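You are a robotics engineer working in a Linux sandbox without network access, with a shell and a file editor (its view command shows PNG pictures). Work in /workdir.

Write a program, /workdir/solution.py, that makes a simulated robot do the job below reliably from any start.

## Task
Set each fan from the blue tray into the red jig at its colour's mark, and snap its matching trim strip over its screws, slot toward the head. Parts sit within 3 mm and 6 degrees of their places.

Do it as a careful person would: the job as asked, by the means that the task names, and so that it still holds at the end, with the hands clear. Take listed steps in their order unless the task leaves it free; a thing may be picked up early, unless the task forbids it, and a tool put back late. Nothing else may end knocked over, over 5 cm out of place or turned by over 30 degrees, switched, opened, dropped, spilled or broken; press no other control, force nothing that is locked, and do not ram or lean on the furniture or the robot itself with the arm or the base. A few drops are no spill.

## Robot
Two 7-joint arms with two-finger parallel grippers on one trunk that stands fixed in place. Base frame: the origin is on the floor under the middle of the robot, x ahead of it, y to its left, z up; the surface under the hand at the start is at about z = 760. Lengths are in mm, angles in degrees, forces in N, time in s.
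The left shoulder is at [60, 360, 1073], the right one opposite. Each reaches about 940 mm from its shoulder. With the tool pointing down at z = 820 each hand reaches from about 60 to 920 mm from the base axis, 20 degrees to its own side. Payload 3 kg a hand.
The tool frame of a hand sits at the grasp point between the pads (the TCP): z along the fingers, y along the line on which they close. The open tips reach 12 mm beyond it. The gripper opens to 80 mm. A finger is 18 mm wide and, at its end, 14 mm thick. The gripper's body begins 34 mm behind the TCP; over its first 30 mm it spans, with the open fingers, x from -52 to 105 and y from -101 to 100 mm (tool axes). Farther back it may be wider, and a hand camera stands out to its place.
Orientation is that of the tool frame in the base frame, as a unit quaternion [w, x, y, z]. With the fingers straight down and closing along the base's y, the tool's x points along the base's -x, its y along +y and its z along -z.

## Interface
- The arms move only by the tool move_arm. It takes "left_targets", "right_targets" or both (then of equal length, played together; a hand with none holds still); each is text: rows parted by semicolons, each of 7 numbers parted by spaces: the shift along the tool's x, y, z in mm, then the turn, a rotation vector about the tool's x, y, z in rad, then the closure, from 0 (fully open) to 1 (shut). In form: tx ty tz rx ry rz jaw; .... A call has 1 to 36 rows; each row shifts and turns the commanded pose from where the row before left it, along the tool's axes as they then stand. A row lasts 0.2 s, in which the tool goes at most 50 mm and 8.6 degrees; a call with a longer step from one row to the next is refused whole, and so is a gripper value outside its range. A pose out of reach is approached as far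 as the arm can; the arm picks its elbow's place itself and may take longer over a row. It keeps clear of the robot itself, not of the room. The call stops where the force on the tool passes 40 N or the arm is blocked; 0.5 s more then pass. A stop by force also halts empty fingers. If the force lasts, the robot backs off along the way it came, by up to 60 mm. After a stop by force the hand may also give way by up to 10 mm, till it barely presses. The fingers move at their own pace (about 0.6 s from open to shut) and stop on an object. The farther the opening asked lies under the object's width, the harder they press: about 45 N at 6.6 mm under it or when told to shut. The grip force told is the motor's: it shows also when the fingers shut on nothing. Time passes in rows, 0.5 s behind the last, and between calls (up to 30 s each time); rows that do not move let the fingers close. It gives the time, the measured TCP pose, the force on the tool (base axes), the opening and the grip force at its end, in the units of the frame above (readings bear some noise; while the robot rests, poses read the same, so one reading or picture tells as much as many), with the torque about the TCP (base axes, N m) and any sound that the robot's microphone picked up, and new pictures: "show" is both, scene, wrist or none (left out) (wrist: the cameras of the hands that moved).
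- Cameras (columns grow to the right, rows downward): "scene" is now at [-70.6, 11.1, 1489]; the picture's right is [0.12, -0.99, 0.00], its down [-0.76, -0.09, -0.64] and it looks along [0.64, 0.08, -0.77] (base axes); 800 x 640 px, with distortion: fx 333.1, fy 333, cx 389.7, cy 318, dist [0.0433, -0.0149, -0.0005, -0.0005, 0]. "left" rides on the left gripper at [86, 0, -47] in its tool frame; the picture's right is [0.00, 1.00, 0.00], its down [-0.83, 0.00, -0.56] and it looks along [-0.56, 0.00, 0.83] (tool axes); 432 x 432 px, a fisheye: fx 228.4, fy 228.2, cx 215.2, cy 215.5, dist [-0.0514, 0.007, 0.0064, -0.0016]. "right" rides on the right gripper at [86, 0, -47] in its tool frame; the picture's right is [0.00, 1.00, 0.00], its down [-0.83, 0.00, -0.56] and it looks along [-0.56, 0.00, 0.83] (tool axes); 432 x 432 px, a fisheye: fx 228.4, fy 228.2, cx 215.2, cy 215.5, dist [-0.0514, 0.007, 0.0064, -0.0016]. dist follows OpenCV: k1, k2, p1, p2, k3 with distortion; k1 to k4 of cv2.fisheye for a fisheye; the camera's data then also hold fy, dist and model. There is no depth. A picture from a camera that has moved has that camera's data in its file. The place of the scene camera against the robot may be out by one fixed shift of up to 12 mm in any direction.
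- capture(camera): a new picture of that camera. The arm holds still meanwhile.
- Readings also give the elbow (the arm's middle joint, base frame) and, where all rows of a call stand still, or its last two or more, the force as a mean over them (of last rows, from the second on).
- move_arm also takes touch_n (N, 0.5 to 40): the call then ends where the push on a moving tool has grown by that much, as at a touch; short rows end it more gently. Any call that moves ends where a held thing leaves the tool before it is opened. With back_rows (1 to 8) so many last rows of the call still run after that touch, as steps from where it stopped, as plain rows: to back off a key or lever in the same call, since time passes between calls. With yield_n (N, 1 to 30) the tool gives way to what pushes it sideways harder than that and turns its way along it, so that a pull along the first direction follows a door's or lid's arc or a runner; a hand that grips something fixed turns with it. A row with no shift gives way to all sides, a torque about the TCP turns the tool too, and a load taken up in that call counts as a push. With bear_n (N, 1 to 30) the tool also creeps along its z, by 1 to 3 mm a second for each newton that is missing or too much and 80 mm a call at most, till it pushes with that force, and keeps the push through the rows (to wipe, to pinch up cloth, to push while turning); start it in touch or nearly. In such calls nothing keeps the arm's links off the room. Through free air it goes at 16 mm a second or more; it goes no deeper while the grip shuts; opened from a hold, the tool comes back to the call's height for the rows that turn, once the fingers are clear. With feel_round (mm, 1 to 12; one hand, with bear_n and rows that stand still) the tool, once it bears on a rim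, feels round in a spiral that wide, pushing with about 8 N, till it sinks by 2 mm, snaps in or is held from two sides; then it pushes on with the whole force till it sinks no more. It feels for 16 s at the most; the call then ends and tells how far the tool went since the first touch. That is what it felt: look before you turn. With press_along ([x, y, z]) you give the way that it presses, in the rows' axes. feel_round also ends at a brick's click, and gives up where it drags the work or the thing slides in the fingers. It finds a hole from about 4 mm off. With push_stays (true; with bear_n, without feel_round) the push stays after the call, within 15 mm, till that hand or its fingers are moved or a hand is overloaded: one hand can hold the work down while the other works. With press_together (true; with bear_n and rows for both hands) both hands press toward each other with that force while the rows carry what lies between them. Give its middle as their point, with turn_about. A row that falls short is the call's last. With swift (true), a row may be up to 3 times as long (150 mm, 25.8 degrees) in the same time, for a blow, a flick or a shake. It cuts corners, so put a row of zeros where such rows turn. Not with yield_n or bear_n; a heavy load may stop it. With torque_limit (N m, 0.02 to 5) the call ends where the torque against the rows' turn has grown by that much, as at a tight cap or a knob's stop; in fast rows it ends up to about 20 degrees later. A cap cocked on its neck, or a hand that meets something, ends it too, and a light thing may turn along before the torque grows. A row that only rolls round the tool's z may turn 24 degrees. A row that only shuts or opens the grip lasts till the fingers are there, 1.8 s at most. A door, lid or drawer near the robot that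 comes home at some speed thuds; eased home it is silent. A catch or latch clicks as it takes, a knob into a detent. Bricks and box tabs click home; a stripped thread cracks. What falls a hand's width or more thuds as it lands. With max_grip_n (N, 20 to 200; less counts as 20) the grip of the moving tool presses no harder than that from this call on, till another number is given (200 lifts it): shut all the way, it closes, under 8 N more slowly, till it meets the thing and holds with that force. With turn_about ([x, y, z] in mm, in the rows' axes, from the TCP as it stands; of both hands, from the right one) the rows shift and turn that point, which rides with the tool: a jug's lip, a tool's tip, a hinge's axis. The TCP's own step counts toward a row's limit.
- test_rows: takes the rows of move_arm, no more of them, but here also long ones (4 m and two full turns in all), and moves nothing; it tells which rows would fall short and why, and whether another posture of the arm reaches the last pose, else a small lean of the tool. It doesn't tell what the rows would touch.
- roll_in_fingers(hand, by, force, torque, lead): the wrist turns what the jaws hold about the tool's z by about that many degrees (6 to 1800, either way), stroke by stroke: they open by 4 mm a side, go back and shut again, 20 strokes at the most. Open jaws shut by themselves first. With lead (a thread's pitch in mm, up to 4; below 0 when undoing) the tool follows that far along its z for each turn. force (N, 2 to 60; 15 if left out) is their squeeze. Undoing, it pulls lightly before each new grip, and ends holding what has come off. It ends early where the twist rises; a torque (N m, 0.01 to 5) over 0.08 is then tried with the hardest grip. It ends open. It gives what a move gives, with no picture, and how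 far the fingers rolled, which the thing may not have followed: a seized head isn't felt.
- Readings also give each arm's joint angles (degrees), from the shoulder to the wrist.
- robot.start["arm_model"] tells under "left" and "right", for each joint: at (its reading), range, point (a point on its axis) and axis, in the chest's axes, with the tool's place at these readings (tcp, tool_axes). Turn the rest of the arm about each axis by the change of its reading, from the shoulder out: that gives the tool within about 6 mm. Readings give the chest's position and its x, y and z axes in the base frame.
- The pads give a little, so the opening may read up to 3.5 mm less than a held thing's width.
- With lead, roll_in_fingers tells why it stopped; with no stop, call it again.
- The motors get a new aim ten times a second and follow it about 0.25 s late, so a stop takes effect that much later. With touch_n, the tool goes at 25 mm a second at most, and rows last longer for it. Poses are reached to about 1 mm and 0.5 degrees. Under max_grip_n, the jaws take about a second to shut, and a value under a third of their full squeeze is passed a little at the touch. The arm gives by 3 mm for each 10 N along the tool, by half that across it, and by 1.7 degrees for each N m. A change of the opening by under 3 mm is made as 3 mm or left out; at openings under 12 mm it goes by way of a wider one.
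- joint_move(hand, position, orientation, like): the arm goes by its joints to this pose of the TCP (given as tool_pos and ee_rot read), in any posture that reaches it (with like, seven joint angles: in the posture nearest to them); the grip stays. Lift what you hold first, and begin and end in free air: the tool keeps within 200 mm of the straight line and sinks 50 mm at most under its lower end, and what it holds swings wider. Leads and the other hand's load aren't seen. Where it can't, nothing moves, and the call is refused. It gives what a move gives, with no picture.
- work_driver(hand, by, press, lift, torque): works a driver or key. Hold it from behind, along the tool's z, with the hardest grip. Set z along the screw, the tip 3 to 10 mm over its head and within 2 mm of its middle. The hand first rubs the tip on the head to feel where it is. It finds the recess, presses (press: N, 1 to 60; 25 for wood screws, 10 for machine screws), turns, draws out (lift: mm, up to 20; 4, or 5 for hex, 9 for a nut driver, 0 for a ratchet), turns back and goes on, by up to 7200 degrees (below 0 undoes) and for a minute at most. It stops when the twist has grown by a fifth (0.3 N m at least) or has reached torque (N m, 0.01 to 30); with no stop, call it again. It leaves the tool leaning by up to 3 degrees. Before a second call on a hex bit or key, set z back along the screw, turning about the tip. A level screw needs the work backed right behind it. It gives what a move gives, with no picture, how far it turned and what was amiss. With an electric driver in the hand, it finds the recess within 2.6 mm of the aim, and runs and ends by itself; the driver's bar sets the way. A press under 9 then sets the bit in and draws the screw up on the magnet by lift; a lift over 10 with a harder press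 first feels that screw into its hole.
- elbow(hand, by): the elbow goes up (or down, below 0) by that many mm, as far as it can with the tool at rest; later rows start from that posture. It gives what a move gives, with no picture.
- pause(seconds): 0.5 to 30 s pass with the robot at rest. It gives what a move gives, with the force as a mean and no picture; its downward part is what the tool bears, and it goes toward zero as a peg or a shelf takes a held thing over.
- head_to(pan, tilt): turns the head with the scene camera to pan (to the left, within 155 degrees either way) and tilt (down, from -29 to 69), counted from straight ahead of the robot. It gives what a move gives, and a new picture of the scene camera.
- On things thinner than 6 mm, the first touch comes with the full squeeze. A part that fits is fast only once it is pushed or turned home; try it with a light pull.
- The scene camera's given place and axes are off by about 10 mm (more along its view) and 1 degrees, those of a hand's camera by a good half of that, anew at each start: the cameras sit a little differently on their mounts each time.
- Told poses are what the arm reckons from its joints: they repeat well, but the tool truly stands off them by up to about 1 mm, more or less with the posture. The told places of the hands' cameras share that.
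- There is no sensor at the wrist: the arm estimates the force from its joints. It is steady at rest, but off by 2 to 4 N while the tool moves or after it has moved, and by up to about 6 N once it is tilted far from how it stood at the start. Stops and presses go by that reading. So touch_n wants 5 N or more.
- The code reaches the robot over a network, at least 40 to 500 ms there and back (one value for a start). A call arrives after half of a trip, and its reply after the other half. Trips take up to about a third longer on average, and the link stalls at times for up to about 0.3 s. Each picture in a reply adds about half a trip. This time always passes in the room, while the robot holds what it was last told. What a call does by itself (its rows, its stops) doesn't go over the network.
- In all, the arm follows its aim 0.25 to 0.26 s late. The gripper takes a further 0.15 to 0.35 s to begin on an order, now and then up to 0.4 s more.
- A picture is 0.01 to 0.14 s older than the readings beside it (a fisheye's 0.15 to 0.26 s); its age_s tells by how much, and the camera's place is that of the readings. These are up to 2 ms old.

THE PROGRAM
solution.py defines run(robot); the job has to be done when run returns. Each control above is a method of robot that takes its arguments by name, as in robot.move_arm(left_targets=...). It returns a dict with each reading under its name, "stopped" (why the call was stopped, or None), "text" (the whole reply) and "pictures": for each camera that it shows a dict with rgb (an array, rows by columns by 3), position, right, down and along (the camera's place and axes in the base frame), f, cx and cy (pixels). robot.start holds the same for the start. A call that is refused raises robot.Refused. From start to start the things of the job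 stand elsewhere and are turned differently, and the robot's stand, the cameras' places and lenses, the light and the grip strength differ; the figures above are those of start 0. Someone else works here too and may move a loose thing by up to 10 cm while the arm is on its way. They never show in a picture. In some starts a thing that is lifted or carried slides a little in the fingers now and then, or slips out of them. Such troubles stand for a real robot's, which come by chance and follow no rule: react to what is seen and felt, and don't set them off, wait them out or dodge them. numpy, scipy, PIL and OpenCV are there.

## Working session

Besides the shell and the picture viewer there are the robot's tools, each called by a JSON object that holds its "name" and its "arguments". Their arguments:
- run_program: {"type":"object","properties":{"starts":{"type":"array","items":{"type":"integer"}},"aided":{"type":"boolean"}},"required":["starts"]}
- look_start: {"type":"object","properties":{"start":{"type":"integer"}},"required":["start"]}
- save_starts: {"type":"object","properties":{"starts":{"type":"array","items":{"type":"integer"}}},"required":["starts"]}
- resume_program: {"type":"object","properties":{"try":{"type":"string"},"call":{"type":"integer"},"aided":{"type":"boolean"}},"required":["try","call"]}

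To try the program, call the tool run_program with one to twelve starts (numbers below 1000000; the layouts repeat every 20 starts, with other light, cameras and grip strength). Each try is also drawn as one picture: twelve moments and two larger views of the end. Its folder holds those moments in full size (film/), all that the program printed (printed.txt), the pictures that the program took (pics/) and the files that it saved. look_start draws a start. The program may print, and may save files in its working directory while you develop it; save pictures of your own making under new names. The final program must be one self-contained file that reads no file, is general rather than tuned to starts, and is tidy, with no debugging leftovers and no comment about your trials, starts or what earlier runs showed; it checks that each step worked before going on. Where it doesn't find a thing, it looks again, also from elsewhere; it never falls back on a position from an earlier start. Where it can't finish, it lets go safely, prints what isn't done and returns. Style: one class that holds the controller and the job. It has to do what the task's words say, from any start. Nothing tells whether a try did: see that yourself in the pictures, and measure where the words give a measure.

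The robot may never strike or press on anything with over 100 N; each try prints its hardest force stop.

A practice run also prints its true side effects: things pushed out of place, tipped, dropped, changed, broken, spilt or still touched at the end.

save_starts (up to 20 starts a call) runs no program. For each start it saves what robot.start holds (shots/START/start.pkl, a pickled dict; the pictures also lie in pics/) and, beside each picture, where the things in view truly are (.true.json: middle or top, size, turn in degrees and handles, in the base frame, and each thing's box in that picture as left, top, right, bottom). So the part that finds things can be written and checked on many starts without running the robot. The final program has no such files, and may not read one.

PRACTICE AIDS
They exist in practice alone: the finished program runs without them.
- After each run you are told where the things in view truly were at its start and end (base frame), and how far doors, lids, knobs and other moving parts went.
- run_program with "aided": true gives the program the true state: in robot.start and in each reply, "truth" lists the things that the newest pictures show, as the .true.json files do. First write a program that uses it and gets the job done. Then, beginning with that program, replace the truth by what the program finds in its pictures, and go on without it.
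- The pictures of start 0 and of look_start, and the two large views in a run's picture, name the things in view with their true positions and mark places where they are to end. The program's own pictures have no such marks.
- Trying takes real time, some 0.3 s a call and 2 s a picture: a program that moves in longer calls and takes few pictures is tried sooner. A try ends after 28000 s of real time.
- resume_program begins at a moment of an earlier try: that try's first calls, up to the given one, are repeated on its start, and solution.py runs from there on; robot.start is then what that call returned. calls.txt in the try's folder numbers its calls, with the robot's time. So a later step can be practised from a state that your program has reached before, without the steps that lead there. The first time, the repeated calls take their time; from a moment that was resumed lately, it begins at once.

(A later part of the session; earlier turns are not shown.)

View /workdir/view/sheet.png

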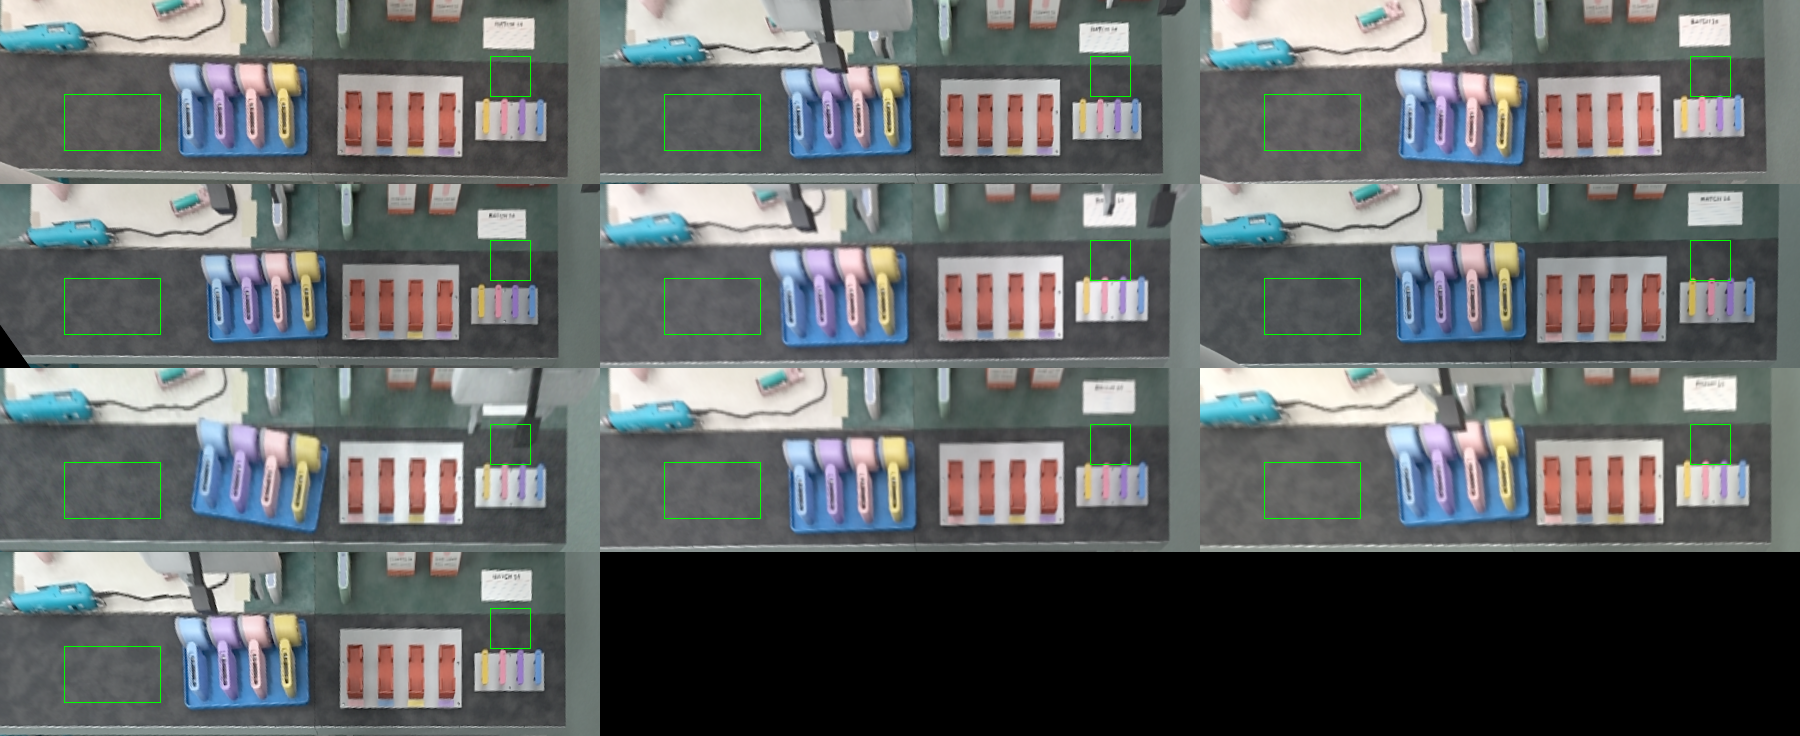

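```bash
cd /workdir/dev; ls; cat main.py
```

```text
ba.py
ba0.pkl
ba_fan.py
ba_jig.py
ba_strip.py
base.py
build.sh
cfg.py
collect.py
core.py
debug.py
drops.py
exp1.py
explore1.py
explore2.py
explore3.py
job.py
job_v1.py
landed.py
main.py
main_v1.py
sheet.py
show.py
state.py
t_a.py
t_b.py
t_bare.py
t_cal.py
t_col.py
t_col2.py
t_det.py
t_dim.py
t_loc.py
t_mask.py
t_nest.py
t_res.py
t_sat.py
t_shape.py
t_y.py
t_zoom.py
vis.py
"""Sets each fan into the jig at its colour's mark and snaps its trim strip on.

The left hand carries the fans, the right hand the strips. Each hand first calibrates its camera on the
jig's plate; parts are then placed by fitting their outlines to its pictures. Lengths are in mm, angles in
degrees, and poses are 4 x 4 matrices in the base frame.
"""
from types import SimpleNamespace

import cv2
import numpy as np
from numpy.linalg import inv, norm
from scipy.ndimage import gaussian_filter1d
from scipy.spatial.transform import Rotation


def frame(x=0.0, y=0.0, z=0.0, yaw=0.0, pitch=0.0, roll=0.0):
    """The pose with this place and these angles."""
    pose = np.eye(4)
    pose[:3, :3] = Rotation.from_euler("ZYX", [yaw, pitch, roll], degrees=True).as_matrix()
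    pose[:3, 3] = x, y, z
    return pose


def angles(pose):
    """Yaw, pitch and roll of a pose."""
    return np.degrees([np.arctan2(pose[1, 0], pose[0, 0]), np.arcsin(np.clip(-pose[2, 0], -1, 1)),
                       np.arctan2(pose[2, 1], pose[2, 2])])


def numbers(pose):
    """The arguments that make `frame` give this pose."""
    return np.r_[pose[:3, 3], angles(pose)]


def twist(six):
    """The pose made by a shift and a rotation vector."""
    pose = np.eye(4)
    pose[:3, :3] = cv2.Rodrigues(np.radians(six[3:6]))[0]
    pose[:3, 3] = six[:3]
    return pose


def apply(pose, points):
    return np.asarray(points, float) @ pose[:3, :3].T + pose[:3, 3]


def gap(one, other):
    """The distance and the angle between two poses."""
    between = inv(one) @ other
    return norm(between[:3, 3]), np.degrees(Rotation.from_matrix(between[:3, :3]).magnitude())


def near(one, other, distance, angle):
    return all(np.less_equal(gap(one, other), (distance, angle)))


def patch(xs, ys, z=0.0):
    """A grid of points on a level plane."""
    return np.stack(np.meshgrid(xs, ys, [z], indexing="ij"), -1)[:, :, 0].astype(float)


def stadium(length, width):
    """Points and outward normals round a slot shape with round ends."""
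    straight, radius = (length - width) / 2, width / 2
    along = np.linspace(-straight, straight, int(straight / 1.25) + 1)
    arc = np.linspace(-np.pi / 2, np.pi / 2, 13)[1:-1]
    side = np.tile([0.0, 1.0, 0.0], (len(along), 1))
    end = np.stack([np.cos(arc), np.sin(arc), 0 * arc], 1)
    spine = np.outer(np.r_[along, along, [straight] * len(arc), [-straight] * len(arc)], [1, 0, 0])
    normals = np.vstack([side, -side, end, -end])
    return spine + radius * normals, normals


def rectangle(length, width):
    """Points and outward normals round a rectangle."""
    xs, ys = (np.arange(1.5 - size / 2, size / 2 - 1, 3) for size in (length, width))
    rows = [(x, way * width / 2, 0, 0, way, 0) for way in (-1, 1) for x in xs]
    rows += [(way * length / 2, y, 0, way, 0, 0) for way in (-1, 1) for y in ys]
    return np.hsplit(np.array(rows, float), 2)


def prism(length, width, top, bottom, pose=np.eye(4)):
    """The corners of an upright body on a slot shape."""
    rim = stadium(length, width)[0]
    rim = rim[np.abs(rim[:, 0]) > (length - width) / 2 - 0.1]
    return apply(pose, np.vstack([rim + (0, 0, top), rim + (0, 0, bottom)]))


DEBUG = False
DOWN = frame(pitch=180)
SIDE = {"left": 1, "right": -1}
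SHOULDER = {"left": (60, 360), "right": (60, -360)}
TIP = 12.0
COLOURS = ("yellow", "pink", "purple", "blue")

# The jig's frame lies in the middle of its plate's top face, x pointing away from the marks.
# A pattern lists boxes (x0, x1, y0, y1): first those that have the thing's colour, then those that have not.
NESTS = (-114, -38, 38, 114)
JIG = SimpleNamespace(
    level=767.0, outline=rectangle(198, 306), shade=(7, 0.62),
    pattern=([(-72, 40, y - 14, y + 14) for y in NESTS],
             [(-72, 40, y - 8, y + 8) for y in (-152, -76, 0, 76, 152)] + [(-104, -88, -130, 130), (58, 76, -130, 130)]))

# A fan's frame lies in the middle of the dark channel that holds its screws, x pointing to the head.
FAN = SimpleNamespace(
    name="fan", hand="left", width=24.0, opening=38, hover=28, carry=(112, 112), grip=frame(3, 0, -10.5), levels=(36, 47),
    middle=frame(12, 0, -17.4), rolls=(0, 90, 180, -90),
    bodies=[prism(114, 24, 2.4, -37.2, frame(x=12)), prism(55, 55, 19.5, -28.5, frame(101.5, 0, -17, roll=-90))],
    blanks=[(prism(71, 9.3, 0, 0), (0, 0, 1)), (prism(55, 55, 30, 19.5, frame(101.5, 0, -17, roll=-90)), (0, 1, 0))],
    outline=stadium(71, 9.34), thickness=0.0, seat=frame(-26.3, 0, 47.3),
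    shades={"yellow": (47, 0.54), "pink": (355, 0.23), "purple": (264, 0.32), "blue": (208, 0.34)},
    pattern=([(x, x + 32, y - 2.2, y + 2.2) for x in (-32, 0) for y in (-8.5, 8.5)] + [(-44, -39, -4, 4), (40, 48, -5, 5)],
             [(-33, -12, -3, 3), (-12, 12, -3, 3), (12, 33, -3, 3)]))

# A strip's frame lies in the middle of its top face, x pointing to the slot.
STRIP = SimpleNamespace(
    name="trim strip", hand="right", width=14.4, opening=22, hover=14, carry=(36, 64), grip=frame(0, 0, TIP - 3), levels=(0, 13, 50),
    middle=frame(0, 0, -1.2), rolls=(0, 50, -50), bodies=[prism(85.2, 14.4, 0, -2.4)], blanks=[],
    outline=stadium(85.2, 14.4), thickness=2.2, seat=frame(0, 0, 2.4),
    shades={"yellow": (45, 0.76), "pink": (344, 0.47), "purple": (263, 0.51), "blue": (215, 0.64)},
    pattern=([(-38, -14, -5, 5), (-14, 14, -5, 5), (14, 38, -5, 5)],
             [(-36, 36, -15, -10), (-36, 36, 10, 15), (-54, -47, -5, 5), (47, 54, -5, 5)]))


def camera_pose(picture):
    pose = frame(*picture["position"])
    pose[:3, :3] = Rotation.from_matrix(np.stack([picture[axis] for axis in ("right", "down", "along")], 1)).as_matrix()
    return pose


def make_view(picture, pose, balance=1.0):
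    """A picture with its camera's pose and lens."""
    rgb = (picture["rgb"] * balance).astype(np.float32)
    return SimpleNamespace(rgb=rgb, hsv=cv2.cvtColor(cv2.GaussianBlur(rgb, (0, 0), 0.7), cv2.COLOR_RGB2HSV), pose=pose,
                           fisheye=picture["model"] == "fisheye", dist=picture["dist"],
                           focal=np.array([picture["f"], picture["fy"]]), centre=np.array([picture["cx"], picture["cy"]]))


def pixels(view, points):
    """Where points, given in the camera's frame, lie in its picture."""
    x, y, z = np.moveaxis(points, -1, 0)
    k = view.dist
    if view.fisheye:
        radius = np.maximum(np.hypot(x, y), 1e-9)
        off_axis = np.minimum(np.arctan2(radius, z), 1.3)
        square = off_axis ** 2
        scale = off_axis * (1 + square * (k[0] + square * (k[1] + square * (k[2] + square * k[3])))) / radius
        x, y = x * scale, y * scale
    else:
        x, y = x / np.maximum(z, 1e-3), y / np.maximum(z, 1e-3)
        square = np.minimum(x * x + y * y, 3.0)
        scale = 1 + square * (k[0] + square * (k[1] + square * k[4]))
        x, y = (x * scale + 2 * k[2] * x * y + k[3] * (square + 2 * x * x),
                y * scale + 2 * k[3] * x * y + k[2] * (square + 2 * y * y))
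    return np.stack([x, y], -1) * view.focal + view.centre


def sample(image, spots):
    """The image's values at these pixel positions; zero outside it."""
    spots = np.clip(spots, -9, 9999).astype(np.float32)
    if spots.ndim == 2:
        return cv2.remap(image, spots[None], None, cv2.INTER_LINEAR)[0]
    return cv2.remap(image, spots, None, cv2.INTER_LINEAR)


def values_at(view, image, pose, points):
    """The image's values at points that are given in the frame `pose`."""
    return sample(image, pixels(view, apply(inv(view.pose) @ pose, points)))


def colour_at(view, pose, points):
    return np.median(values_at(view, view.rgb, pose, points), (0, 1))


def likeness(view, shade):
    """How much each pixel is like a shade (hue, saturation), from 0 to 1."""
    hue, saturation, value = np.moveaxis(view.hsv, -1, 0)
    off_hue = ((hue - shade[0] + 180) % 360 - 180) / 20
    off_saturation = np.log(np.maximum(saturation, 0.01) / shade[1]) / 0.65
    return (np.exp(-off_hue ** 4 - off_saturation ** 4) * np.clip(value / 20 - 1, 0, 1)).astype(np.float32)


def in_sight(view, past_fingers):
    """The part of a hand's picture that shows the room, with or without the band that the fingers stand in."""
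    rows, columns = np.indices(view.rgb.shape[:2]) / len(view.rgb) - 0.5
    clear = (rows < 0.39) if past_fingers else (rows < 0.135) | ((np.abs(columns) > 0.255) & (rows < 0.26))
    return (clear & (np.hypot(rows, columns) < 0.527)).astype(np.float32)


def search(view, image, pattern, centre, radius, step, yaws):
    """The score and the pose of the best match of a pattern on the level plane round `centre`."""
    ticks = np.arange(-radius, radius + 1e-6, step)
    grid = patch(ticks, ticks)
    plan = values_at(view, image, frame(*centre), grid)
    middle = radius / step

    def mean_over(turned, box):
        x0, x1, y0, y1 = np.array(box) / step
        blurred = cv2.blur(turned, (int(y1 - y0) | 1, int(x1 - x0) | 1))
        return np.roll(blurred, (-round((x0 + x1) / 2), -round((y0 + y1) / 2)), (0, 1))

    matches = []
    for yaw in yaws:
        turned = cv2.warpAffine(plan, cv2.getRotationMatrix2D((middle, middle), -yaw, 1), plan.shape)
        inside, outside = (np.array([mean_over(turned, box) for box in boxes]) for boxes in pattern)
        score = (inside.min(0) + inside.mean(0) - outside.max(0) - outside.mean(0)) / 2
        best = np.unravel_index(np.argmax(score), score.shape)
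        matches.append((float(score[best]), yaw, best))
    score, yaw, best = max(matches)
    return score, frame(*centre, yaw) @ frame(*grid[best])


def facing(view, pose, outline):
    """How squarely the wall under each point of an outline faces the camera, as a cosine."""
    points, normals = outline
    rays = (inv(pose) @ view.pose)[:3, 3] - points
    return np.sum(rays * normals, 1) / norm(rays, axis=1)


def plate_edge(view, pose):
    """The outline of the jig's plate, bright on the table, where nothing coloured touches it."""
    _, saturation, value = np.moveaxis(view.hsv, -1, 0)
    coloured = cv2.dilate(((saturation > 0.3) & (saturation * value > 22)).astype(np.float32), np.ones((7, 7)))
    sharp = facing(view, pose, JIG.outline) < 0.1
    return SimpleNamespace(view=view, image=view.rgb.mean(2), clear=in_sight(view, False) * (1 - coloured),
                           points=JIG.outline[0][sharp], normals=JIG.outline[1][sharp], contrast=6)


def part_edge(view, pose, part, colour):
    """The outline of a fan's dark channel, or that of a strip's deep colour."""
    phases = np.radians([0, 120, 240]) - np.radians(part.shades[colour][0])
    along, across = (view.rgb @ wave(phases).astype(np.float32) for wave in (np.cos, np.sin))
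    depth = along - np.maximum(np.abs(across) - 0.2 * np.abs(along), 0)
    points, normals = part.outline
    lowered = np.outer(facing(view, pose, part.outline) > 0, [0, 0, part.thickness])
    return SimpleNamespace(view=view, image=-(view.rgb.mean(2) + 2 * depth) if part is FAN else np.maximum(depth, 0),
                           clear=in_sight(view, True), points=points - lowered, normals=normals, contrast=2.5)


def trace(edge, to_camera, reach):
    """Looks along the normals of an outline for the places where the edge's image falls off."""
    spots = pixels(edge.view, apply(to_camera, edge.points))
    along = pixels(edge.view, apply(to_camera, edge.points + 0.2 * np.cross([0, 0, 1], edge.normals))) - spots
    along /= np.maximum(norm(along, axis=1, keepdims=True), 1e-9)
    across = along[:, ::-1] * [1, -1]
    outward = pixels(edge.view, apply(to_camera, edge.points + 0.2 * edge.normals)) - spots
    across *= np.sign(np.sum(outward * across, 1, keepdims=True))
    steps = np.arange(-reach - 2, reach + 2.1, 0.5)
    lines = spots[:, None] + steps[:, None] * across[:, None]
    profile = np.mean([sample(edge.image, lines + side * along[:, None]) for side in (-1.2, 0, 1.2)], 0)
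    slope = -2 * gaussian_filter1d(profile, 1.3, axis=1, order=1)
    height = profile - profile.min(1, keepdims=True)
    crests = (slope > np.roll(slope, 1, 1)) & (slope >= np.roll(slope, -1, 1)) & (slope > edge.contrast)
    peak = np.argmax((crests * slope * height ** 2)[:, 4:-4], 1) + 4
    before, top, after = (slope[np.arange(len(peak)), peak + k] for k in (-1, 0, 1))
    crest = crests[np.arange(len(peak)), peak]
    offset = steps[peak] + 0.25 * (before - after) / np.minimum(before - 2 * top + after, -1e-6)
    found = spots + np.where(crest, offset, 0)[:, None] * across
    seen = sample(edge.clear, found) > 0.99
    good = seen & crest
    return edge.points[good], found[good], across[good], int(seen.sum())


def fit_edges(edges, place, spread, reaches):
    """Fits outlines to pictures, looking ever fewer pixels (`reaches`) to their sides.

    place(unknowns) gives each edge's model-to-camera pose, and spread is how far each unknown may be off zero.
    Blur may swell an outline by a fraction of a pixel, which is fitted too.
    Returns the unknowns, the number of outline points that agree, and the number of those in sight.
    """
    spread = np.r_[spread, 0.3]
    scaled = np.zeros(len(spread))
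    for reach in reaches:
        traces = [trace(edge, pose, reach) for edge, pose in zip(edges, place((scaled * spread)[:-1]))]

        def misses(guess):
            *unknowns, swell = guess * spread
            return np.concatenate([np.sum((pixels(edge.view, apply(pose, points)) - found) * across, 1) + swell
                                   for edge, pose, (points, found, across, _) in zip(edges, place(unknowns), traces)])

        miss = misses(scaled)
        slopes = np.stack([(misses(scaled + 0.01 * unit) - miss) / 0.01 for unit in np.eye(len(scaled))], 1)
        noise = 0.2 * reach
        step = np.zeros(len(scaled))
        for softness in (4, 2, 1, 1, 1):
            weight = 1 / (noise ** 2 * (1 + ((miss + slopes @ step) / (softness * noise)) ** 2))
            normal = slopes.T @ (weight[:, None] * slopes) + np.eye(len(scaled))
            step = -np.linalg.solve(normal, slopes.T @ (weight * miss) + scaled)
        scaled += step
    return (scaled * spread)[:-1], int(np.sum(np.abs(misses(scaled)) < 0.8)), sum(seen for *_, seen in traces)


def measure(views, part, colour, guess, spread, reaches=(8, 5, 3, 2, 2)):
    """A part's pose fitted to views from a guess, and the share of its outline that agrees with them."""
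    edges = [part_edge(view, guess, part, colour) for view in views]
    change, agreeing, _ = fit_edges(edges, lambda six: [inv(view.pose) @ guess @ twist(six) for view in views], spread, reaches)
    return guess @ twist(change), agreeing / (len(views) * len(part.outline[0]))


def points_forward(view, part, colour, pose):
    """Whether the pose's x points to the fan's head, or to the strip's slot."""
    ways = (pose, pose @ frame(yaw=180))
    if part is FAN:
        image = likeness(view, FAN.shades[colour])
        places = (patch(range(50, 62, 2), range(-5, 6, 2), 2), patch(range(85, 110, 4), range(-18, 19, 4), 8))
        ahead, behind = (sum(values_at(view, image, way, points).mean() for points in places) for way in ways)
    else:
        slots = (values_at(view, view.rgb, way, patch(np.arange(26, 36.1, 0.5), range(-2, 3))).mean(1) for way in ways)
        ahead, behind = (np.abs(slot - np.linspace(slot[0], slot[-1], len(slot))).sum(1).max() for slot in slots)
    return ahead > behind


def detect(view, part, colour, centre, radius, heights):
    """The pose of a part that lies round `centre` at about one of these heights, or None."""
    image = likeness(view, part.shades[colour])
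    standing_out = view.rgb.mean(2) + 1 if part is FAN else view.hsv[..., 1] + 0.01
    image *= (standing_out / cv2.dilate(standing_out, np.ones((11, 11)))) ** 2
    matches = [search(view, image, part.pattern, (*centre[:2], height), radius + 60, 1.5, range(-88, 92, 4)) for height in heights]
    fits = [measure([view], part, colour, guess, (4, 4, 8, 1, 3, 4), (4, 3, 2, 2)) for score, guess in matches if score > 0.25]
    pose, share = max(fits, key=lambda fit: fit[1], default=(None, 0))
    if share < 0.6:
        return None
    return pose if points_forward(view, part, colour, pose) else pose @ frame(yaw=180)


def locate(views, part, colour, centre, radius, heights):
    """The pose of a part that may lie any way round, found by its silhouettes, and how well they agree, up to 1."""
    ticks = np.linspace(-radius - 130, radius + 130, 300)
    step, grid = ticks[1] - ticks[0], patch(ticks, ticks) + centre
    plans = [values_at(view, (2 * likeness(view, part.shades[colour]) - 1) * in_sight(view, False), np.eye(4), grid) for view in views]
    pieces = [(corners, None) for corners in part.bodies] + part.blanks
    drawn = np.zeros(grid.shape[:2], np.uint8)

    def agreement(sixes):
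        turns = Rotation.from_euler("ZYX", sixes[:, 3:], degrees=True).as_matrix().transpose(0, 2, 1)
        gained, covered = np.zeros((2, len(sixes)))
        for view, plan in zip(views, plans):
            eye, shapes = view.pose[:3, 3], []
            for corners, outward in pieces:
                rays = (corners - part.middle[:3, 3]) @ turns + sixes[:, None, :3] - eye
                spots = eye + rays * (centre[2] - eye[2]) / np.minimum(rays[..., 2:], -20) - grid[0, 0]
                shown = np.ones(len(sixes)) if outward is None else np.sum(rays[:, 0] * (outward @ turns), 1) < 0
                shapes.append((np.int32(spots[..., 1::-1] * 16 / step), shown, int(outward is None)))
            for k in range(len(sixes)):
                drawn[:] = 0
                for spots, shown, ink in shapes:
                    if shown[k]:
                        cv2.fillConvexPoly(drawn, cv2.convexHull(spots[k]), ink, shift=4)
                area = cv2.countNonZero(drawn)
                gained[k] += area * cv2.mean(plan, drawn)[0]
                covered[k] += area
        return np.c_[sixes, gained, gained / (covered + 1)]

    rng = np.random.default_rng(0)
    eye, finds = views[0].pose[:3, 3], []
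    likely = grid[(cv2.erode(plans[0], np.ones((3, 3))) > 0.3) & (norm(grid - centre, axis=2) < radius)]
    for roll in part.rolls if len(likely) else ():
        rays = rng.choice(likely, 1000) - eye
        places = eye + rays * (rng.uniform(*heights, (1000, 1)) - eye[2]) / rays[:, 2:]
        tried = agreement(np.c_[places, rng.uniform((-180, -15, roll - 15), (180, 15, roll + 15), (1000, 3))])
        for size in np.geomspace(1, 0.04, 18):
            best = tried[np.argsort(-tried[:, 6])[:int(20 * size) + 2]]
            changes = size * rng.normal(0, (10, 10, 10, 10, 10, 20), (90, 6)) * (rng.random((90, 6)) < 0.5)
            tried = np.vstack([best, agreement(rng.choice(best, 90)[:, :6] + changes)])
        finds.append(tried[np.argmax(tried[:, 6])])
    if DEBUG: print(np.array(finds))
    *six, _, share = max(finds, key=lambda find: find[6], default=np.zeros(8))
    return frame(*six) @ inv(part.middle), share
```

```bash
cd /workdir/dev; cat job.py; cat debug.py; cat drops.py; cat cfg.py; cat build.sh
```

```text
def squared(pose, pitched=True):
    """The pose without its roll, and without its pitch unless that is wanted."""
    yaw, pitch, _ = angles(pose)
    return frame(*pose[:3, 3], yaw, pitch * pitched)


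def raised(pose, by):
    return frame(z=by) @ pose


class FanJob:
    """The controller of the two arms, and the job. A step that fails its check raises RuntimeError."""

    def __init__(self, robot):
        self.robot = robot
        self.reading = robot.start
        self.heard = ""
        self.closure = dict.fromkeys(SIDE, 0.0)
        self.mount = {hand: inv(self.tool(hand)) @ camera_pose(robot.start["pictures"][hand]) for hand in SIDE}
        self.balance = dict.fromkeys(SIDE, 1.0)
        self.jig = {}
        self.nest = {}
        self.last_seen = {}
        self.taken_at = {}
        self.set_fans = set()
        self.seats = {}
        self.snapped = set()

    # Moving and looking

    def tool(self, hand):
        w, x, y, z = self.reading[f"{hand}_ee_rot"]
        pose = frame(*self.reading[f"{hand}_tool_pos"])
        pose[:3, :3] = Rotation.from_quat([x, y, z, w]).as_matrix()
        return pose

    def send(self, hand, rows, **options):
        """Plays rows of shifts and turns, and tells why they were stopped, if they were."""
        for first in range(0, len(rows), 36):
            text = "; ".join(" ".join(f"{number:.5f}" for number in (*row, self.closure[hand])) for row in rows[first:first + 36])
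            self.reading = self.robot.move_arm(**{f"{hand}_targets": text}, **options)
            self.heard += str(self.reading.get("heard") or "")
            if self.reading["stopped"]:
                break
        return self.reading["stopped"]

    def move(self, hand, *stations, step=35.0, **options):
        """Takes the tool straight from one pose to the next, and tells why it was stopped, if it was."""
        poses = [self.tool(hand)]
        for station in stations:
            begin, end = numbers(poses[-1] @ DOWN), numbers(station @ DOWN)
            count = int(max(norm((end - begin)[:3]) / step, np.abs(end - begin)[3:].sum() / 8)) + 1
            poses += [frame(*six) @ DOWN for six in np.linspace(begin, end, count + 1)[1:]] + [station]
        ways = [inv(one) @ other for one, other in zip(poses, poses[1:])]
        return self.send(hand, [(*way[:3, 3], *Rotation.from_matrix(way[:3, :3]).as_rotvec()) for way in ways], **options)

    def follow(self, hand, *stations, step=35.0):
        """Takes the tool along a way that is expected to be free."""
        stopped = self.move(hand, *stations, step=step)
        if stopped:
            raise RuntimeError(stopped.split(";")[0])

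    def go(self, hand, pose):
        """Takes the tool to a pose through free air, passing high over the parts where the way is long."""
        here, height = self.tool(hand), JIG.level + 120
        far = norm((here - pose)[:2, 3]) > 50 or gap(here, pose)[1] > 20
        self.follow(hand, *(raised(end, height - end[2, 3]) for end in (here, pose) if far and end[2, 3] < height - 10), pose)

    def lower(self, hand, pose, force=10):
        """Takes the tool gently to a pose where it may meet something, and tells whether it got there."""
        self.move(hand, pose, step=4, touch_n=force)
        return near(self.tool(hand), pose, 2.5, 3)

    def lift(self, hand, by):
        self.follow(hand, raised(self.tool(hand), by), step=25)

    def fingers(self, hand, opening):
        self.closure[hand] = 1 - opening / 80
        self.send(hand, [(0,) * 6] * 5)

    def look(self, hand, pose=None):
        """A view from the hand's camera, taken from a pose of the tool or from where it stands."""
        if pose is not None:
            self.go(hand, pose)
        self.reading = self.robot.pause(seconds=0.5)
        picture = self.robot.capture(camera=hand)["pictures"][hand]
        view = make_view(picture, self.tool(hand) @ self.mount[hand], self.balance[hand])
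        view.tool = self.tool(hand)
        return view

    def park(self, hand):
        """Takes a hand up and out to its own side."""
        pose = frame(420, self.jig[hand][1, 3] + 400 * SIDE[hand], 1020) @ DOWN
        if not near(self.tool(hand), pose, 20, 10):
            self.go(hand, pose)

    # The jig

    def find_jig(self):
        """Finds the jig roughly with the scene camera."""
        picture = self.robot.start["pictures"]["scene"]
        for pan in (0, 30, -30, None):
            view = make_view(picture, camera_pose(picture))
            score, pose = search(view, likeness(view, JIG.shade), JIG.pattern, (550, 0, JIG.level + 13), 600, 4, range(-88, 92, 4))
            if score > 0.7:
                self.jig = {hand: raised(pose, -13) for hand in SIDE}
                return
            if pan is None:
                raise RuntimeError("the jig is not in sight")
            for hand, side in SIDE.items():
                self.go(hand, frame(350, 520 * side, 1080) @ DOWN)
            picture = self.robot.head_to(pan=pan, tilt=50)["pictures"]["scene"]

    def fit_camera(self, hand, views, reaches, height_spread):
        """Fits the camera's place on the hand and the plate's pose to views of the plate; gives the share that agrees."""
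        jig, mount = self.jig[hand], self.mount[hand]
        for view in views:
            view.pose = view.tool @ mount
        spread = [8, 8, 12, 0.8, 0.8, 0.8, 12, 12, height_spread, 0.1, 0.1, 2] + [0.25, 0.25, 0.25, 0.05, 0.05, 0.05] * len(views)

        def place(x):
            return [inv(view.pose @ twist(x[12 + 6 * k:]) @ twist(x[:6])) @ jig @ twist(x[6:12]) for k, view in enumerate(views)]

        change, agreeing, seen = fit_edges([plate_edge(view, jig) for view in views], place, spread, reaches)
        self.mount[hand], self.jig[hand] = mount @ twist(change[:6]), jig @ twist(change[6:12])
        return agreeing / max(seen, 1)

    def calibrate(self, hand):
        """Looks at the plate from several sides and touches it, to learn where it and the camera truly are."""
        side = SIDE[hand]
        self.closure[hand] = 1.0
        views = [self.look(hand, self.jig[hand] @ frame(10, 0, 170) @ DOWN)]
        score, pose = search(views[0], likeness(views[0], JIG.shade), JIG.pattern, raised(self.jig[hand], 13)[:3, 3], 260, 2,
                             angles(self.jig[hand])[0] + np.arange(-8, 9))
        if score < 0.5:
            raise RuntimeError("the jig is not under the hand")
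        self.jig[hand] = raised(pose, -13)
        self.fit_camera(hand, views, (16, 8, 4, 2), 10)
        for spot in (frame(0, 0, 120, 70 * side), frame(10, 110 * side, 130), frame(0, 0, 120, -70 * side), frame(72, 76 * side, 55)):
            views.append(self.look(hand, self.jig[hand] @ spot @ DOWN))
            self.fit_camera(hand, views, (24, 14, 8, 4, 2), 10)
        touched = self.move(hand, raised(self.tool(hand), -80), step=1.5, touch_n=7)
        missed = self.tool(hand)[2, 3] - TIP - self.jig[hand][2, 3]
        self.lift(hand, 100)
        self.jig[hand], self.mount[hand] = raised(self.jig[hand], missed), frame(z=-missed) @ self.mount[hand]
        if not touched or self.fit_camera(hand, views, (6, 3, 2, 2), 0.05) < 0.8:
            raise RuntimeError("the plate is not felt where it is seen")
        for view in views:
            view.pose = view.tool @ self.mount[hand]
        grey = colour_at(views[0], self.jig[hand], patch(range(55, 90, 5), range(-120, 121, 10)))
        self.balance[hand] = grey.mean() / grey
        self.read_marks(hand, views[0])

    def read_marks(self, hand, view):
        """Gives each colour the nest whose mark has it."""
        marks = [colour_at(view, self.jig[hand], patch(range(-94, -85), range(y - 12, y + 13, 2))) for y in NESTS]
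        hues = cv2.cvtColor(np.float32([marks * self.balance[hand]]), cv2.COLOR_RGB2HSV)[0, :, 0]
        for colour in COLOURS:
            off = np.abs((hues - FAN.shades[colour][0] + 180) % 360 - 180)
            if off.min() < 25:
                self.nest.setdefault(colour, NESTS[np.argmin(off)])

    def home(self, hand, colour):
        """The pose of a fan that lies home in its nest."""
        return self.jig[hand] @ frame(y=self.nest[colour]) @ FAN.seat

    def stance(self, hand, colour):
        """How the tool stands to a part: straight down, or leaning where that brings a far nest within reach."""
        distance = norm(self.home(hand, colour)[:2, 3] - SHOULDER[hand])
        return frame(pitch=-np.interp(distance, (740, 800), (0, 11))) @ DOWN

    def views_of(self, hand, colour, pose):
        """Two views of a place on top of a fan, steep and slanting."""
        return [self.look(hand, pose @ frame(x, 0, z) @ self.stance(hand, colour)) for x, z in ((35, 65), (0, 32))]

    # Finding and taking parts

    def heights(self, part):
        return self.jig[part.hand][2, 3] + np.array(part.levels)

    def survey(self, part, colour, start=None):
        """Looks down from one place after another, the nearest to `start` first, until a part is in sight."""
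        hand, jig = part.hand, self.jig[part.hand]
        spots = [apply(jig, (ahead, aside * SIDE[hand], 210)) for ahead in (0, 70, -70) for aside in (320, 160, 480, 0)]
        if start is not None:
            spots.insert(0, np.r_[start[:2, 3], jig[2, 3] + 210])
        for spot in spots:
            view = self.look(hand, frame(*spot) @ DOWN)
            for other in COLOURS:
                if (part.name, other) not in self.last_seen or other == colour:
                    self.last_seen[part.name, other] = detect(view, part, other, spot, 200, self.heights(part))
            if self.last_seen[part.name, colour] is not None:
                return self.last_seen[part.name, colour]
        raise RuntimeError("it is not in sight")

    def grip_on(self, part, colour, pose):
        """The tool's pose for gripping a part, the way round that keeps the wrist off its stops."""
        way_round = frame(yaw=180 * (abs(angles(pose)[0]) > 100))
        return squared(pose) @ way_round @ part.grip @ self.stance(part.hand, colour)

    def approach(self, part, colour):
        """Brings the open fingers close over a part, following it if it has moved, and gives its pose."""
        hand = part.hand
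        pose = self.last_seen.get((part.name, colour))
        if pose is None:
            pose = self.survey(part, colour)
        for _ in range(5):
            expected = squared(pose, pitched=False)
            spot = self.grip_on(part, colour, expected) @ frame(x=-35)
            above = self.look(hand, raised(spot, max(70, JIG.level + 85 - spot[2, 3])))
            pose = detect(above, part, colour, pose[:3, 3], 110, [pose[2, 3], *self.heights(part)])
            if pose is None:
                pose = self.survey(part, colour, expected)
            elif near(expected, squared(pose, pitched=False), 20, 12):
                close = raised(self.grip_on(part, colour, pose), part.hover)
                self.follow(hand, raised(close, 50))
                self.lower(hand, close)
                fitted, share = measure([above, self.look(hand)], part, colour, pose, (3, 3, 5, 1, 4, 3))
                if share > 0.75:
                    self.last_seen[part.name, colour] = fitted
                    return fitted
                self.lift(hand, 50)
        raise RuntimeError("its place could not be measured")

    def holds(self, part):
        return part.width - 4 < self.reading[f"{part.hand}_gripper_width"] < part.width + 1.5

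    def in_hand(self, part, colour, guess):
        """The held part's pose in the tool's frame, as the hand's camera shows it now."""
        view = self.look(part.hand)
        fits = [measure([view], part, colour, view.tool @ guess @ frame(x=along, pitch=pitch), (4, 1, 4, 0.5, 5, 2), (6, 4, 3, 2, 2))
                for along in (0, -5, 5, -10, 10) for pitch in (0, -8, 8)]
        pose, share = max(fits, key=lambda fit: round(fit[1], 1))
        if share < 0.5 or not self.holds(part):
            raise RuntimeError("it does not lie in the fingers as it should")
        return inv(view.tool) @ pose

    def take(self, part, colour):
        """Grips a part. Gives its pose in the tool's frame, and the pose that the camera shows for that."""
        hand = part.hand
        self.closure[hand] = 1 - part.opening / 80
        pose = self.approach(part, colour)
        if not self.lower(hand, self.grip_on(part, colour, pose), 8):
            raise RuntimeError("something is in the fingers' way")
        self.fingers(hand, 0)
        self.taken_at[hand] = self.tool(hand)
        if not self.holds(part):
            raise RuntimeError("the fingers did not close on it")
        held = inv(self.tool(hand)) @ pose
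        shown = self.in_hand(part, colour, held)
        across = inv(held) @ shown
        return held @ frame(y=across[1, 3], yaw=angles(across)[0]), shown

    def carry(self, part, held, goal):
        """Carries a held part to a pose, no higher than the things on the way ask for."""
        hand, jig = part.hand, self.jig[part.hand]
        here = self.tool(hand) @ held
        ends = sorted((inv(jig) @ pose)[1, 3] for pose in (here, goal))
        crossing = any(ends[0] - 35 < self.nest[colour] < ends[1] + 35 for colour in self.set_fans)
        height = max(jig[2, 3] + part.carry[crossing], here[2, 3] + 10, goal[2, 3])
        self.follow(hand, *(raised(pose, height - pose[2, 3]) @ inv(held) for pose in (here, goal)), goal @ inv(held), step=25)

    def bring(self, part, colour, goal):
        """Takes a part and carries it to a pose. Gives its pose in the tool's frame, after any slide on the way."""
        hand = part.hand
        held, shown = self.take(part, colour)
        try:
            self.carry(part, held, goal)
            now = self.in_hand(part, colour, shown)
        finally:
            self.last_seen[part.name, colour] = self.tool(hand) @ held
        before, after = (apply(inv(self.mount[hand]) @ pose, part.outline[0]) for pose in (shown, now))
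        swing = norm(np.cross(before, after), axis=1) / (norm(before, axis=1) * norm(after, axis=1))
        return held @ inv(shown) @ now if np.degrees(swing.max()) > 0.6 else held

    def let_go(self, part, colour):
        """Puts a held part back where it was taken, and draws the hand up."""
        hand = part.hand
        if self.closure[hand] == 1 and self.reading[f"{hand}_gripper_width"] > 5:
            self.go(hand, raised(self.taken_at[hand], 30))
            self.move(hand, raised(self.taken_at[hand], -3), step=3, touch_n=7)
            self.fingers(hand, self.reading[f"{hand}_gripper_width"] + 10)
        self.move(hand, raised(self.tool(hand), max(JIG.level + 130 - self.tool(hand)[2, 3], 10)), step=20)

    # The job

    def set_fan(self, colour):
        """Sets a fan into its nest and sees that it lies there."""
        hand, home = FAN.hand, self.home(FAN.hand, colour)
        held = self.bring(FAN, colour, raised(home, FAN.hover))
        for along in (0, 1.5, -1.5, 3, -3):
            goal = home @ frame(x=along) @ inv(held)
            self.follow(hand, raised(goal, FAN.hover))
            self.move(hand, raised(goal, -3), step=2.5, touch_n=10)
            if self.tool(hand)[2, 3] < goal[2, 3] + 2.5:
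                break
        else:
            raise RuntimeError("it does not go into its nest")
        self.fingers(hand, FAN.opening)
        self.last_seen[FAN.name, colour] = home
        self.lift(hand, 45)
        self.fan_in_nest(hand, colour)
        self.set_fans.add(colour)

    def fan_in_nest(self, hand, colour):
        """The measured pose of a fan that lies home in its nest."""
        home = self.home(hand, colour)
        pose, share = measure(self.views_of(hand, colour, home), FAN, colour, home, (2, 2, 2, 0.3, 2, 1))
        if share < 0.6 or not near(pose, home, 2.5, 2):
            raise RuntimeError("the fan does not lie home in its nest")
        return home @ frame(*(inv(home) @ pose)[:2, 3], 0, angles(inv(home) @ pose)[0])

    def strip_in_seat(self, colour, seat):
        """Whether a strip lies in its seat, the right way round."""
        views = self.views_of(STRIP.hand, colour, seat)
        pose, share = measure(views, STRIP, colour, raised(seat, 1), (3, 2, 2, 0.5, 2, 3))
        self.last_seen[STRIP.name, colour] = pose
        off = numbers(inv(seat) @ pose)
        return share > 0.6 and norm(off[:2]) < 2.5 and abs(off[3]) < 3 and points_forward(views[0], STRIP, colour, pose)

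    def press(self, colour, seat):
        """Presses a strip with the shut fingertips; tells whether it snapped."""
        hand = STRIP.hand
        self.fingers(hand, 0)
        for along, force in ((-10, 28), (8, 32), (-28, 32)):
            spot = seat @ frame(along, 0, TIP) @ self.stance(hand, colour)
            self.go(hand, raised(spot, 10))
            self.move(hand, raised(spot, -force / 2), step=1.5, touch_n=force)
            self.lift(hand, 30)
            if "snap" in self.heard:
                return True
        return False

    def fit_strip(self, colour):
        """Lays a strip into its fan's seat and presses it home."""
        hand = STRIP.hand
        if colour not in self.seats:
            self.closure[hand] = 1 - STRIP.opening / 80
            self.seats[colour] = self.fan_in_nest(hand, colour) @ STRIP.seat
        seat = self.seats[colour]
        self.heard = ""
        beside = seat @ frame(y=-45, z=-14)
        held = self.bring(STRIP, colour, beside)
        self.last_seen[STRIP.name, colour] = seat
        self.follow(hand, raised(beside, 14 + STRIP.hover) @ inv(held), raised(seat, STRIP.hover) @ inv(held), step=20)
        self.lower(hand, raised(seat, 2) @ inv(held), 8)
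        self.fingers(hand, 20)
        self.lift(hand, 20)
        if not self.strip_in_seat(colour, seat):
            raise RuntimeError("it has not dropped into its seat")
        if not self.press(colour, seat):
            raise RuntimeError("it does not snap")
        self.snapped.add(colour)

    def attempt(self, step, part, colour):
        """Tries a step until it has worked, a few times at the most."""
        for _ in range(5):
            try:
                return step(colour)
            except RuntimeError as trouble:
                print(f"The {colour} {part.name}: {trouble}.")
                self.let_go(part, colour)

    def work(self):
        self.find_jig()
        self.park("left")
        self.calibrate("right")
        self.park("right")
        self.calibrate("left")
        for colour in sorted(self.nest, key=self.nest.get, reverse=True):
            self.attempt(self.set_fan, FAN, colour)
            self.park("left")
            if colour in self.set_fans:
                self.attempt(self.fit_strip, STRIP, colour)
                self.park("right")

    def run(self):
        try:
            self.work()
        except (RuntimeError, self.robot.Refused) as trouble:
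            print(f"Stopped: {trouble}.")
        for colour in COLOURS:
            if colour not in self.snapped:
                print(f"Not done: the {colour} fan", "has no strip snapped on." if colour in self.set_fans else "is not in the jig.")


def run(robot):
    FanJob(robot).run()


# ---- debug layer
import pickle as _pk, sys as _sys, time as _time, traceback as _tb
np.set_printoptions(precision=2, suppress=True, linewidth=220)
_LOG = open('log.txt', 'w'); _REC = []; _JOB = [None]
def _six(p): return 'None' if p is None else str(np.r_[p[:3, 3], angles(p)])
def _log(*a): print(*a, file=_LOG, flush=True)
def _rel(p, hand):
    j = _JOB[0].jig.get(hand)
    return p if j is None or p is None else inv(j) @ p
def _who(): return '<'.join(f.name for f in _tb.extract_stack()[-3::-1][:4] if not f.name.startswith('_') and f.name not in ('run', 'work', 'move', 'go', 'look', 'follow', 'lower', 'attempt', 'send', '<module>', '<listcomp>'))
_measure, _detect = measure, detect
def measure(views, part, colour, guess, spread, *a):
    pose, share = _measure(views, part, colour, guess, spread, *a)
    who = _who()
    if not who.startswith(('detect', 'in_hand')):
        _log('  measure', who, part.name[-5:], colour, [v.n for v in views], 'pose', _six(_rel(pose, views[0].hand)), 'vs guess', _six(inv(guess) @ pose), round(share, 2))
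    return pose, share
def detect(view, part, colour, *a, **k):
    pose = _detect(view, part, colour, *a, **k)
    _log('  detect', _who(), part.name[-5:], colour, view.n, _six(_rel(pose, view.hand)))
    return pose
_Base = FanJob
class FanJob(_Base):
    def __init__(s, robot):
        _JOB[0] = s; _Base.__init__(s, robot); s.calls = 0; s.goal = None
    def move(s, hand, *poses, **k):
        s.goal = poses[-1]
        return _Base.move(s, hand, *poses, **k)
    def send(s, hand, rows, **o):
        r = _Base.send(s, hand, rows, **o); l = s.reading; s.calls += 1
        err = '' if s.goal is None else 'err ' + str(np.r_[(s.tool(hand) - s.goal)[:3, 3], angles(s.tool(hand) @ inv(s.goal))].round(1))
        s.goal = None
        extra = [x for x in l['text'].split('\n') if x.split(':')[0] not in s.robot.start and 'mean force' not in x and 'stops so far' not in x and not x.startswith('stopped') and 'joints allow' not in x]
        _log(f"#{s.calls} t={l['time_s']} {hand[0]} {_who()} {_rel(s.tool(hand), hand)[:3, 3].round(1)} F={l[hand + '_contact_force']} w={l[hand + '_gripper_width']} {err} {(l['stopped'] or '')[:70]} {extra or ''}")
        return r
    def look(s, hand, *a, **k):
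        got = {}
        capture = s.robot.capture
        class R:
            def __getattr__(_, n): return getattr(robot, n)
            def capture(_, **kw):
                got.update(capture(**kw)); return got
        robot = s.robot; s.robot = R()
        try: v = _Base.look(s, hand, *a, **k)
        finally: s.robot = robot
        s.calls += 1; v.n = len(_REC); v.hand = hand
        _REC.append(dict(t=s.reading['time_s'], pic=got['pictures'][hand], truth=got.get('truth'), hand=hand, tool=v.tool, pose=v.pose.copy(), who=_who(), balance=s.balance[hand], jig=s.jig[hand].copy()))
        _log(f'#{s.calls} picture', v.n, _who())
        return v
    def in_hand(s, part, colour, guess):
        r = _Base.in_hand(s, part, colour, guess)
        _log('  held', _who(), part.name[-5:], colour, 'vs guess', _six(inv(guess) @ r))
        return r
    def fit_camera(s, hand, views, *a):
        r = _Base.fit_camera(s, hand, views, *a)
        _log('  camera', hand, len(views), s.mount[hand][:3, 3], 'jig', _six(s.jig[hand]), round(r, 2))
        return r
    def run(s):
        try: _Base.run(s)
        finally: _pk.dump(_REC, open('log.pkl', 'wb'))

# ---- practice layer: lets parts go on the way, to exercise the recovery
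_Logged = FanJob
class FanJob(_Logged):
    def __init__(s, robot):
        _Logged.__init__(s, robot)
        s.rng = np.random.default_rng(int(abs(robot.start['pictures']['left']['position'][0] * 1000 + robot.start['pictures']['scene']['f'] * 977)) + DROP_SEED)
        s.dropped = set(); s.armed = None
    def bring(s, part, colour, goal):
        s.now = (part.name, colour)
        return _Logged.bring(s, part, colour, goal)
    def carry(s, part, held, goal):
        if s.now not in s.dropped and s.rng.random() < DROP[part.name]: s.armed = s.now
        s.dropped.add(s.now)
        try: return _Logged.carry(s, part, held, goal)
        finally: s.armed = None
    def send(s, hand, rows, **o):
        if not s.armed: return _Logged.send(s, hand, rows, **o)
        what, s.armed = s.armed, None
        moving = [k for k, r in enumerate(rows) if np.hypot(r[0], r[1]) > 8] or [len(rows) - 1]
        k = int(s.rng.choice(moving)); rows = rows[:k + 2]
        text = "; ".join(" ".join(f"{x:.5f}" for x in (*row, 1.0 if i < k - 1 else 0.3)) for i, row in enumerate(rows))
        s.reading = s.robot.move_arm(**{f"{hand}_targets": text})
        _log('DROP', what, 'at', _rel(s.tool(hand), hand)[:3, 3].round(0), 'next picture', len(_REC))
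        s.fingers(hand, 0)
        return 'practice drop'
DROP = {"fan": 0.5, "trim strip": 0.5}; DROP_SEED = 0
#!/bin/sh
cd /workdir/dev; cat main.py job.py "$@" > ../solution.py; python -c "import ast;ast.parse(open('../solution.py').read())"
```

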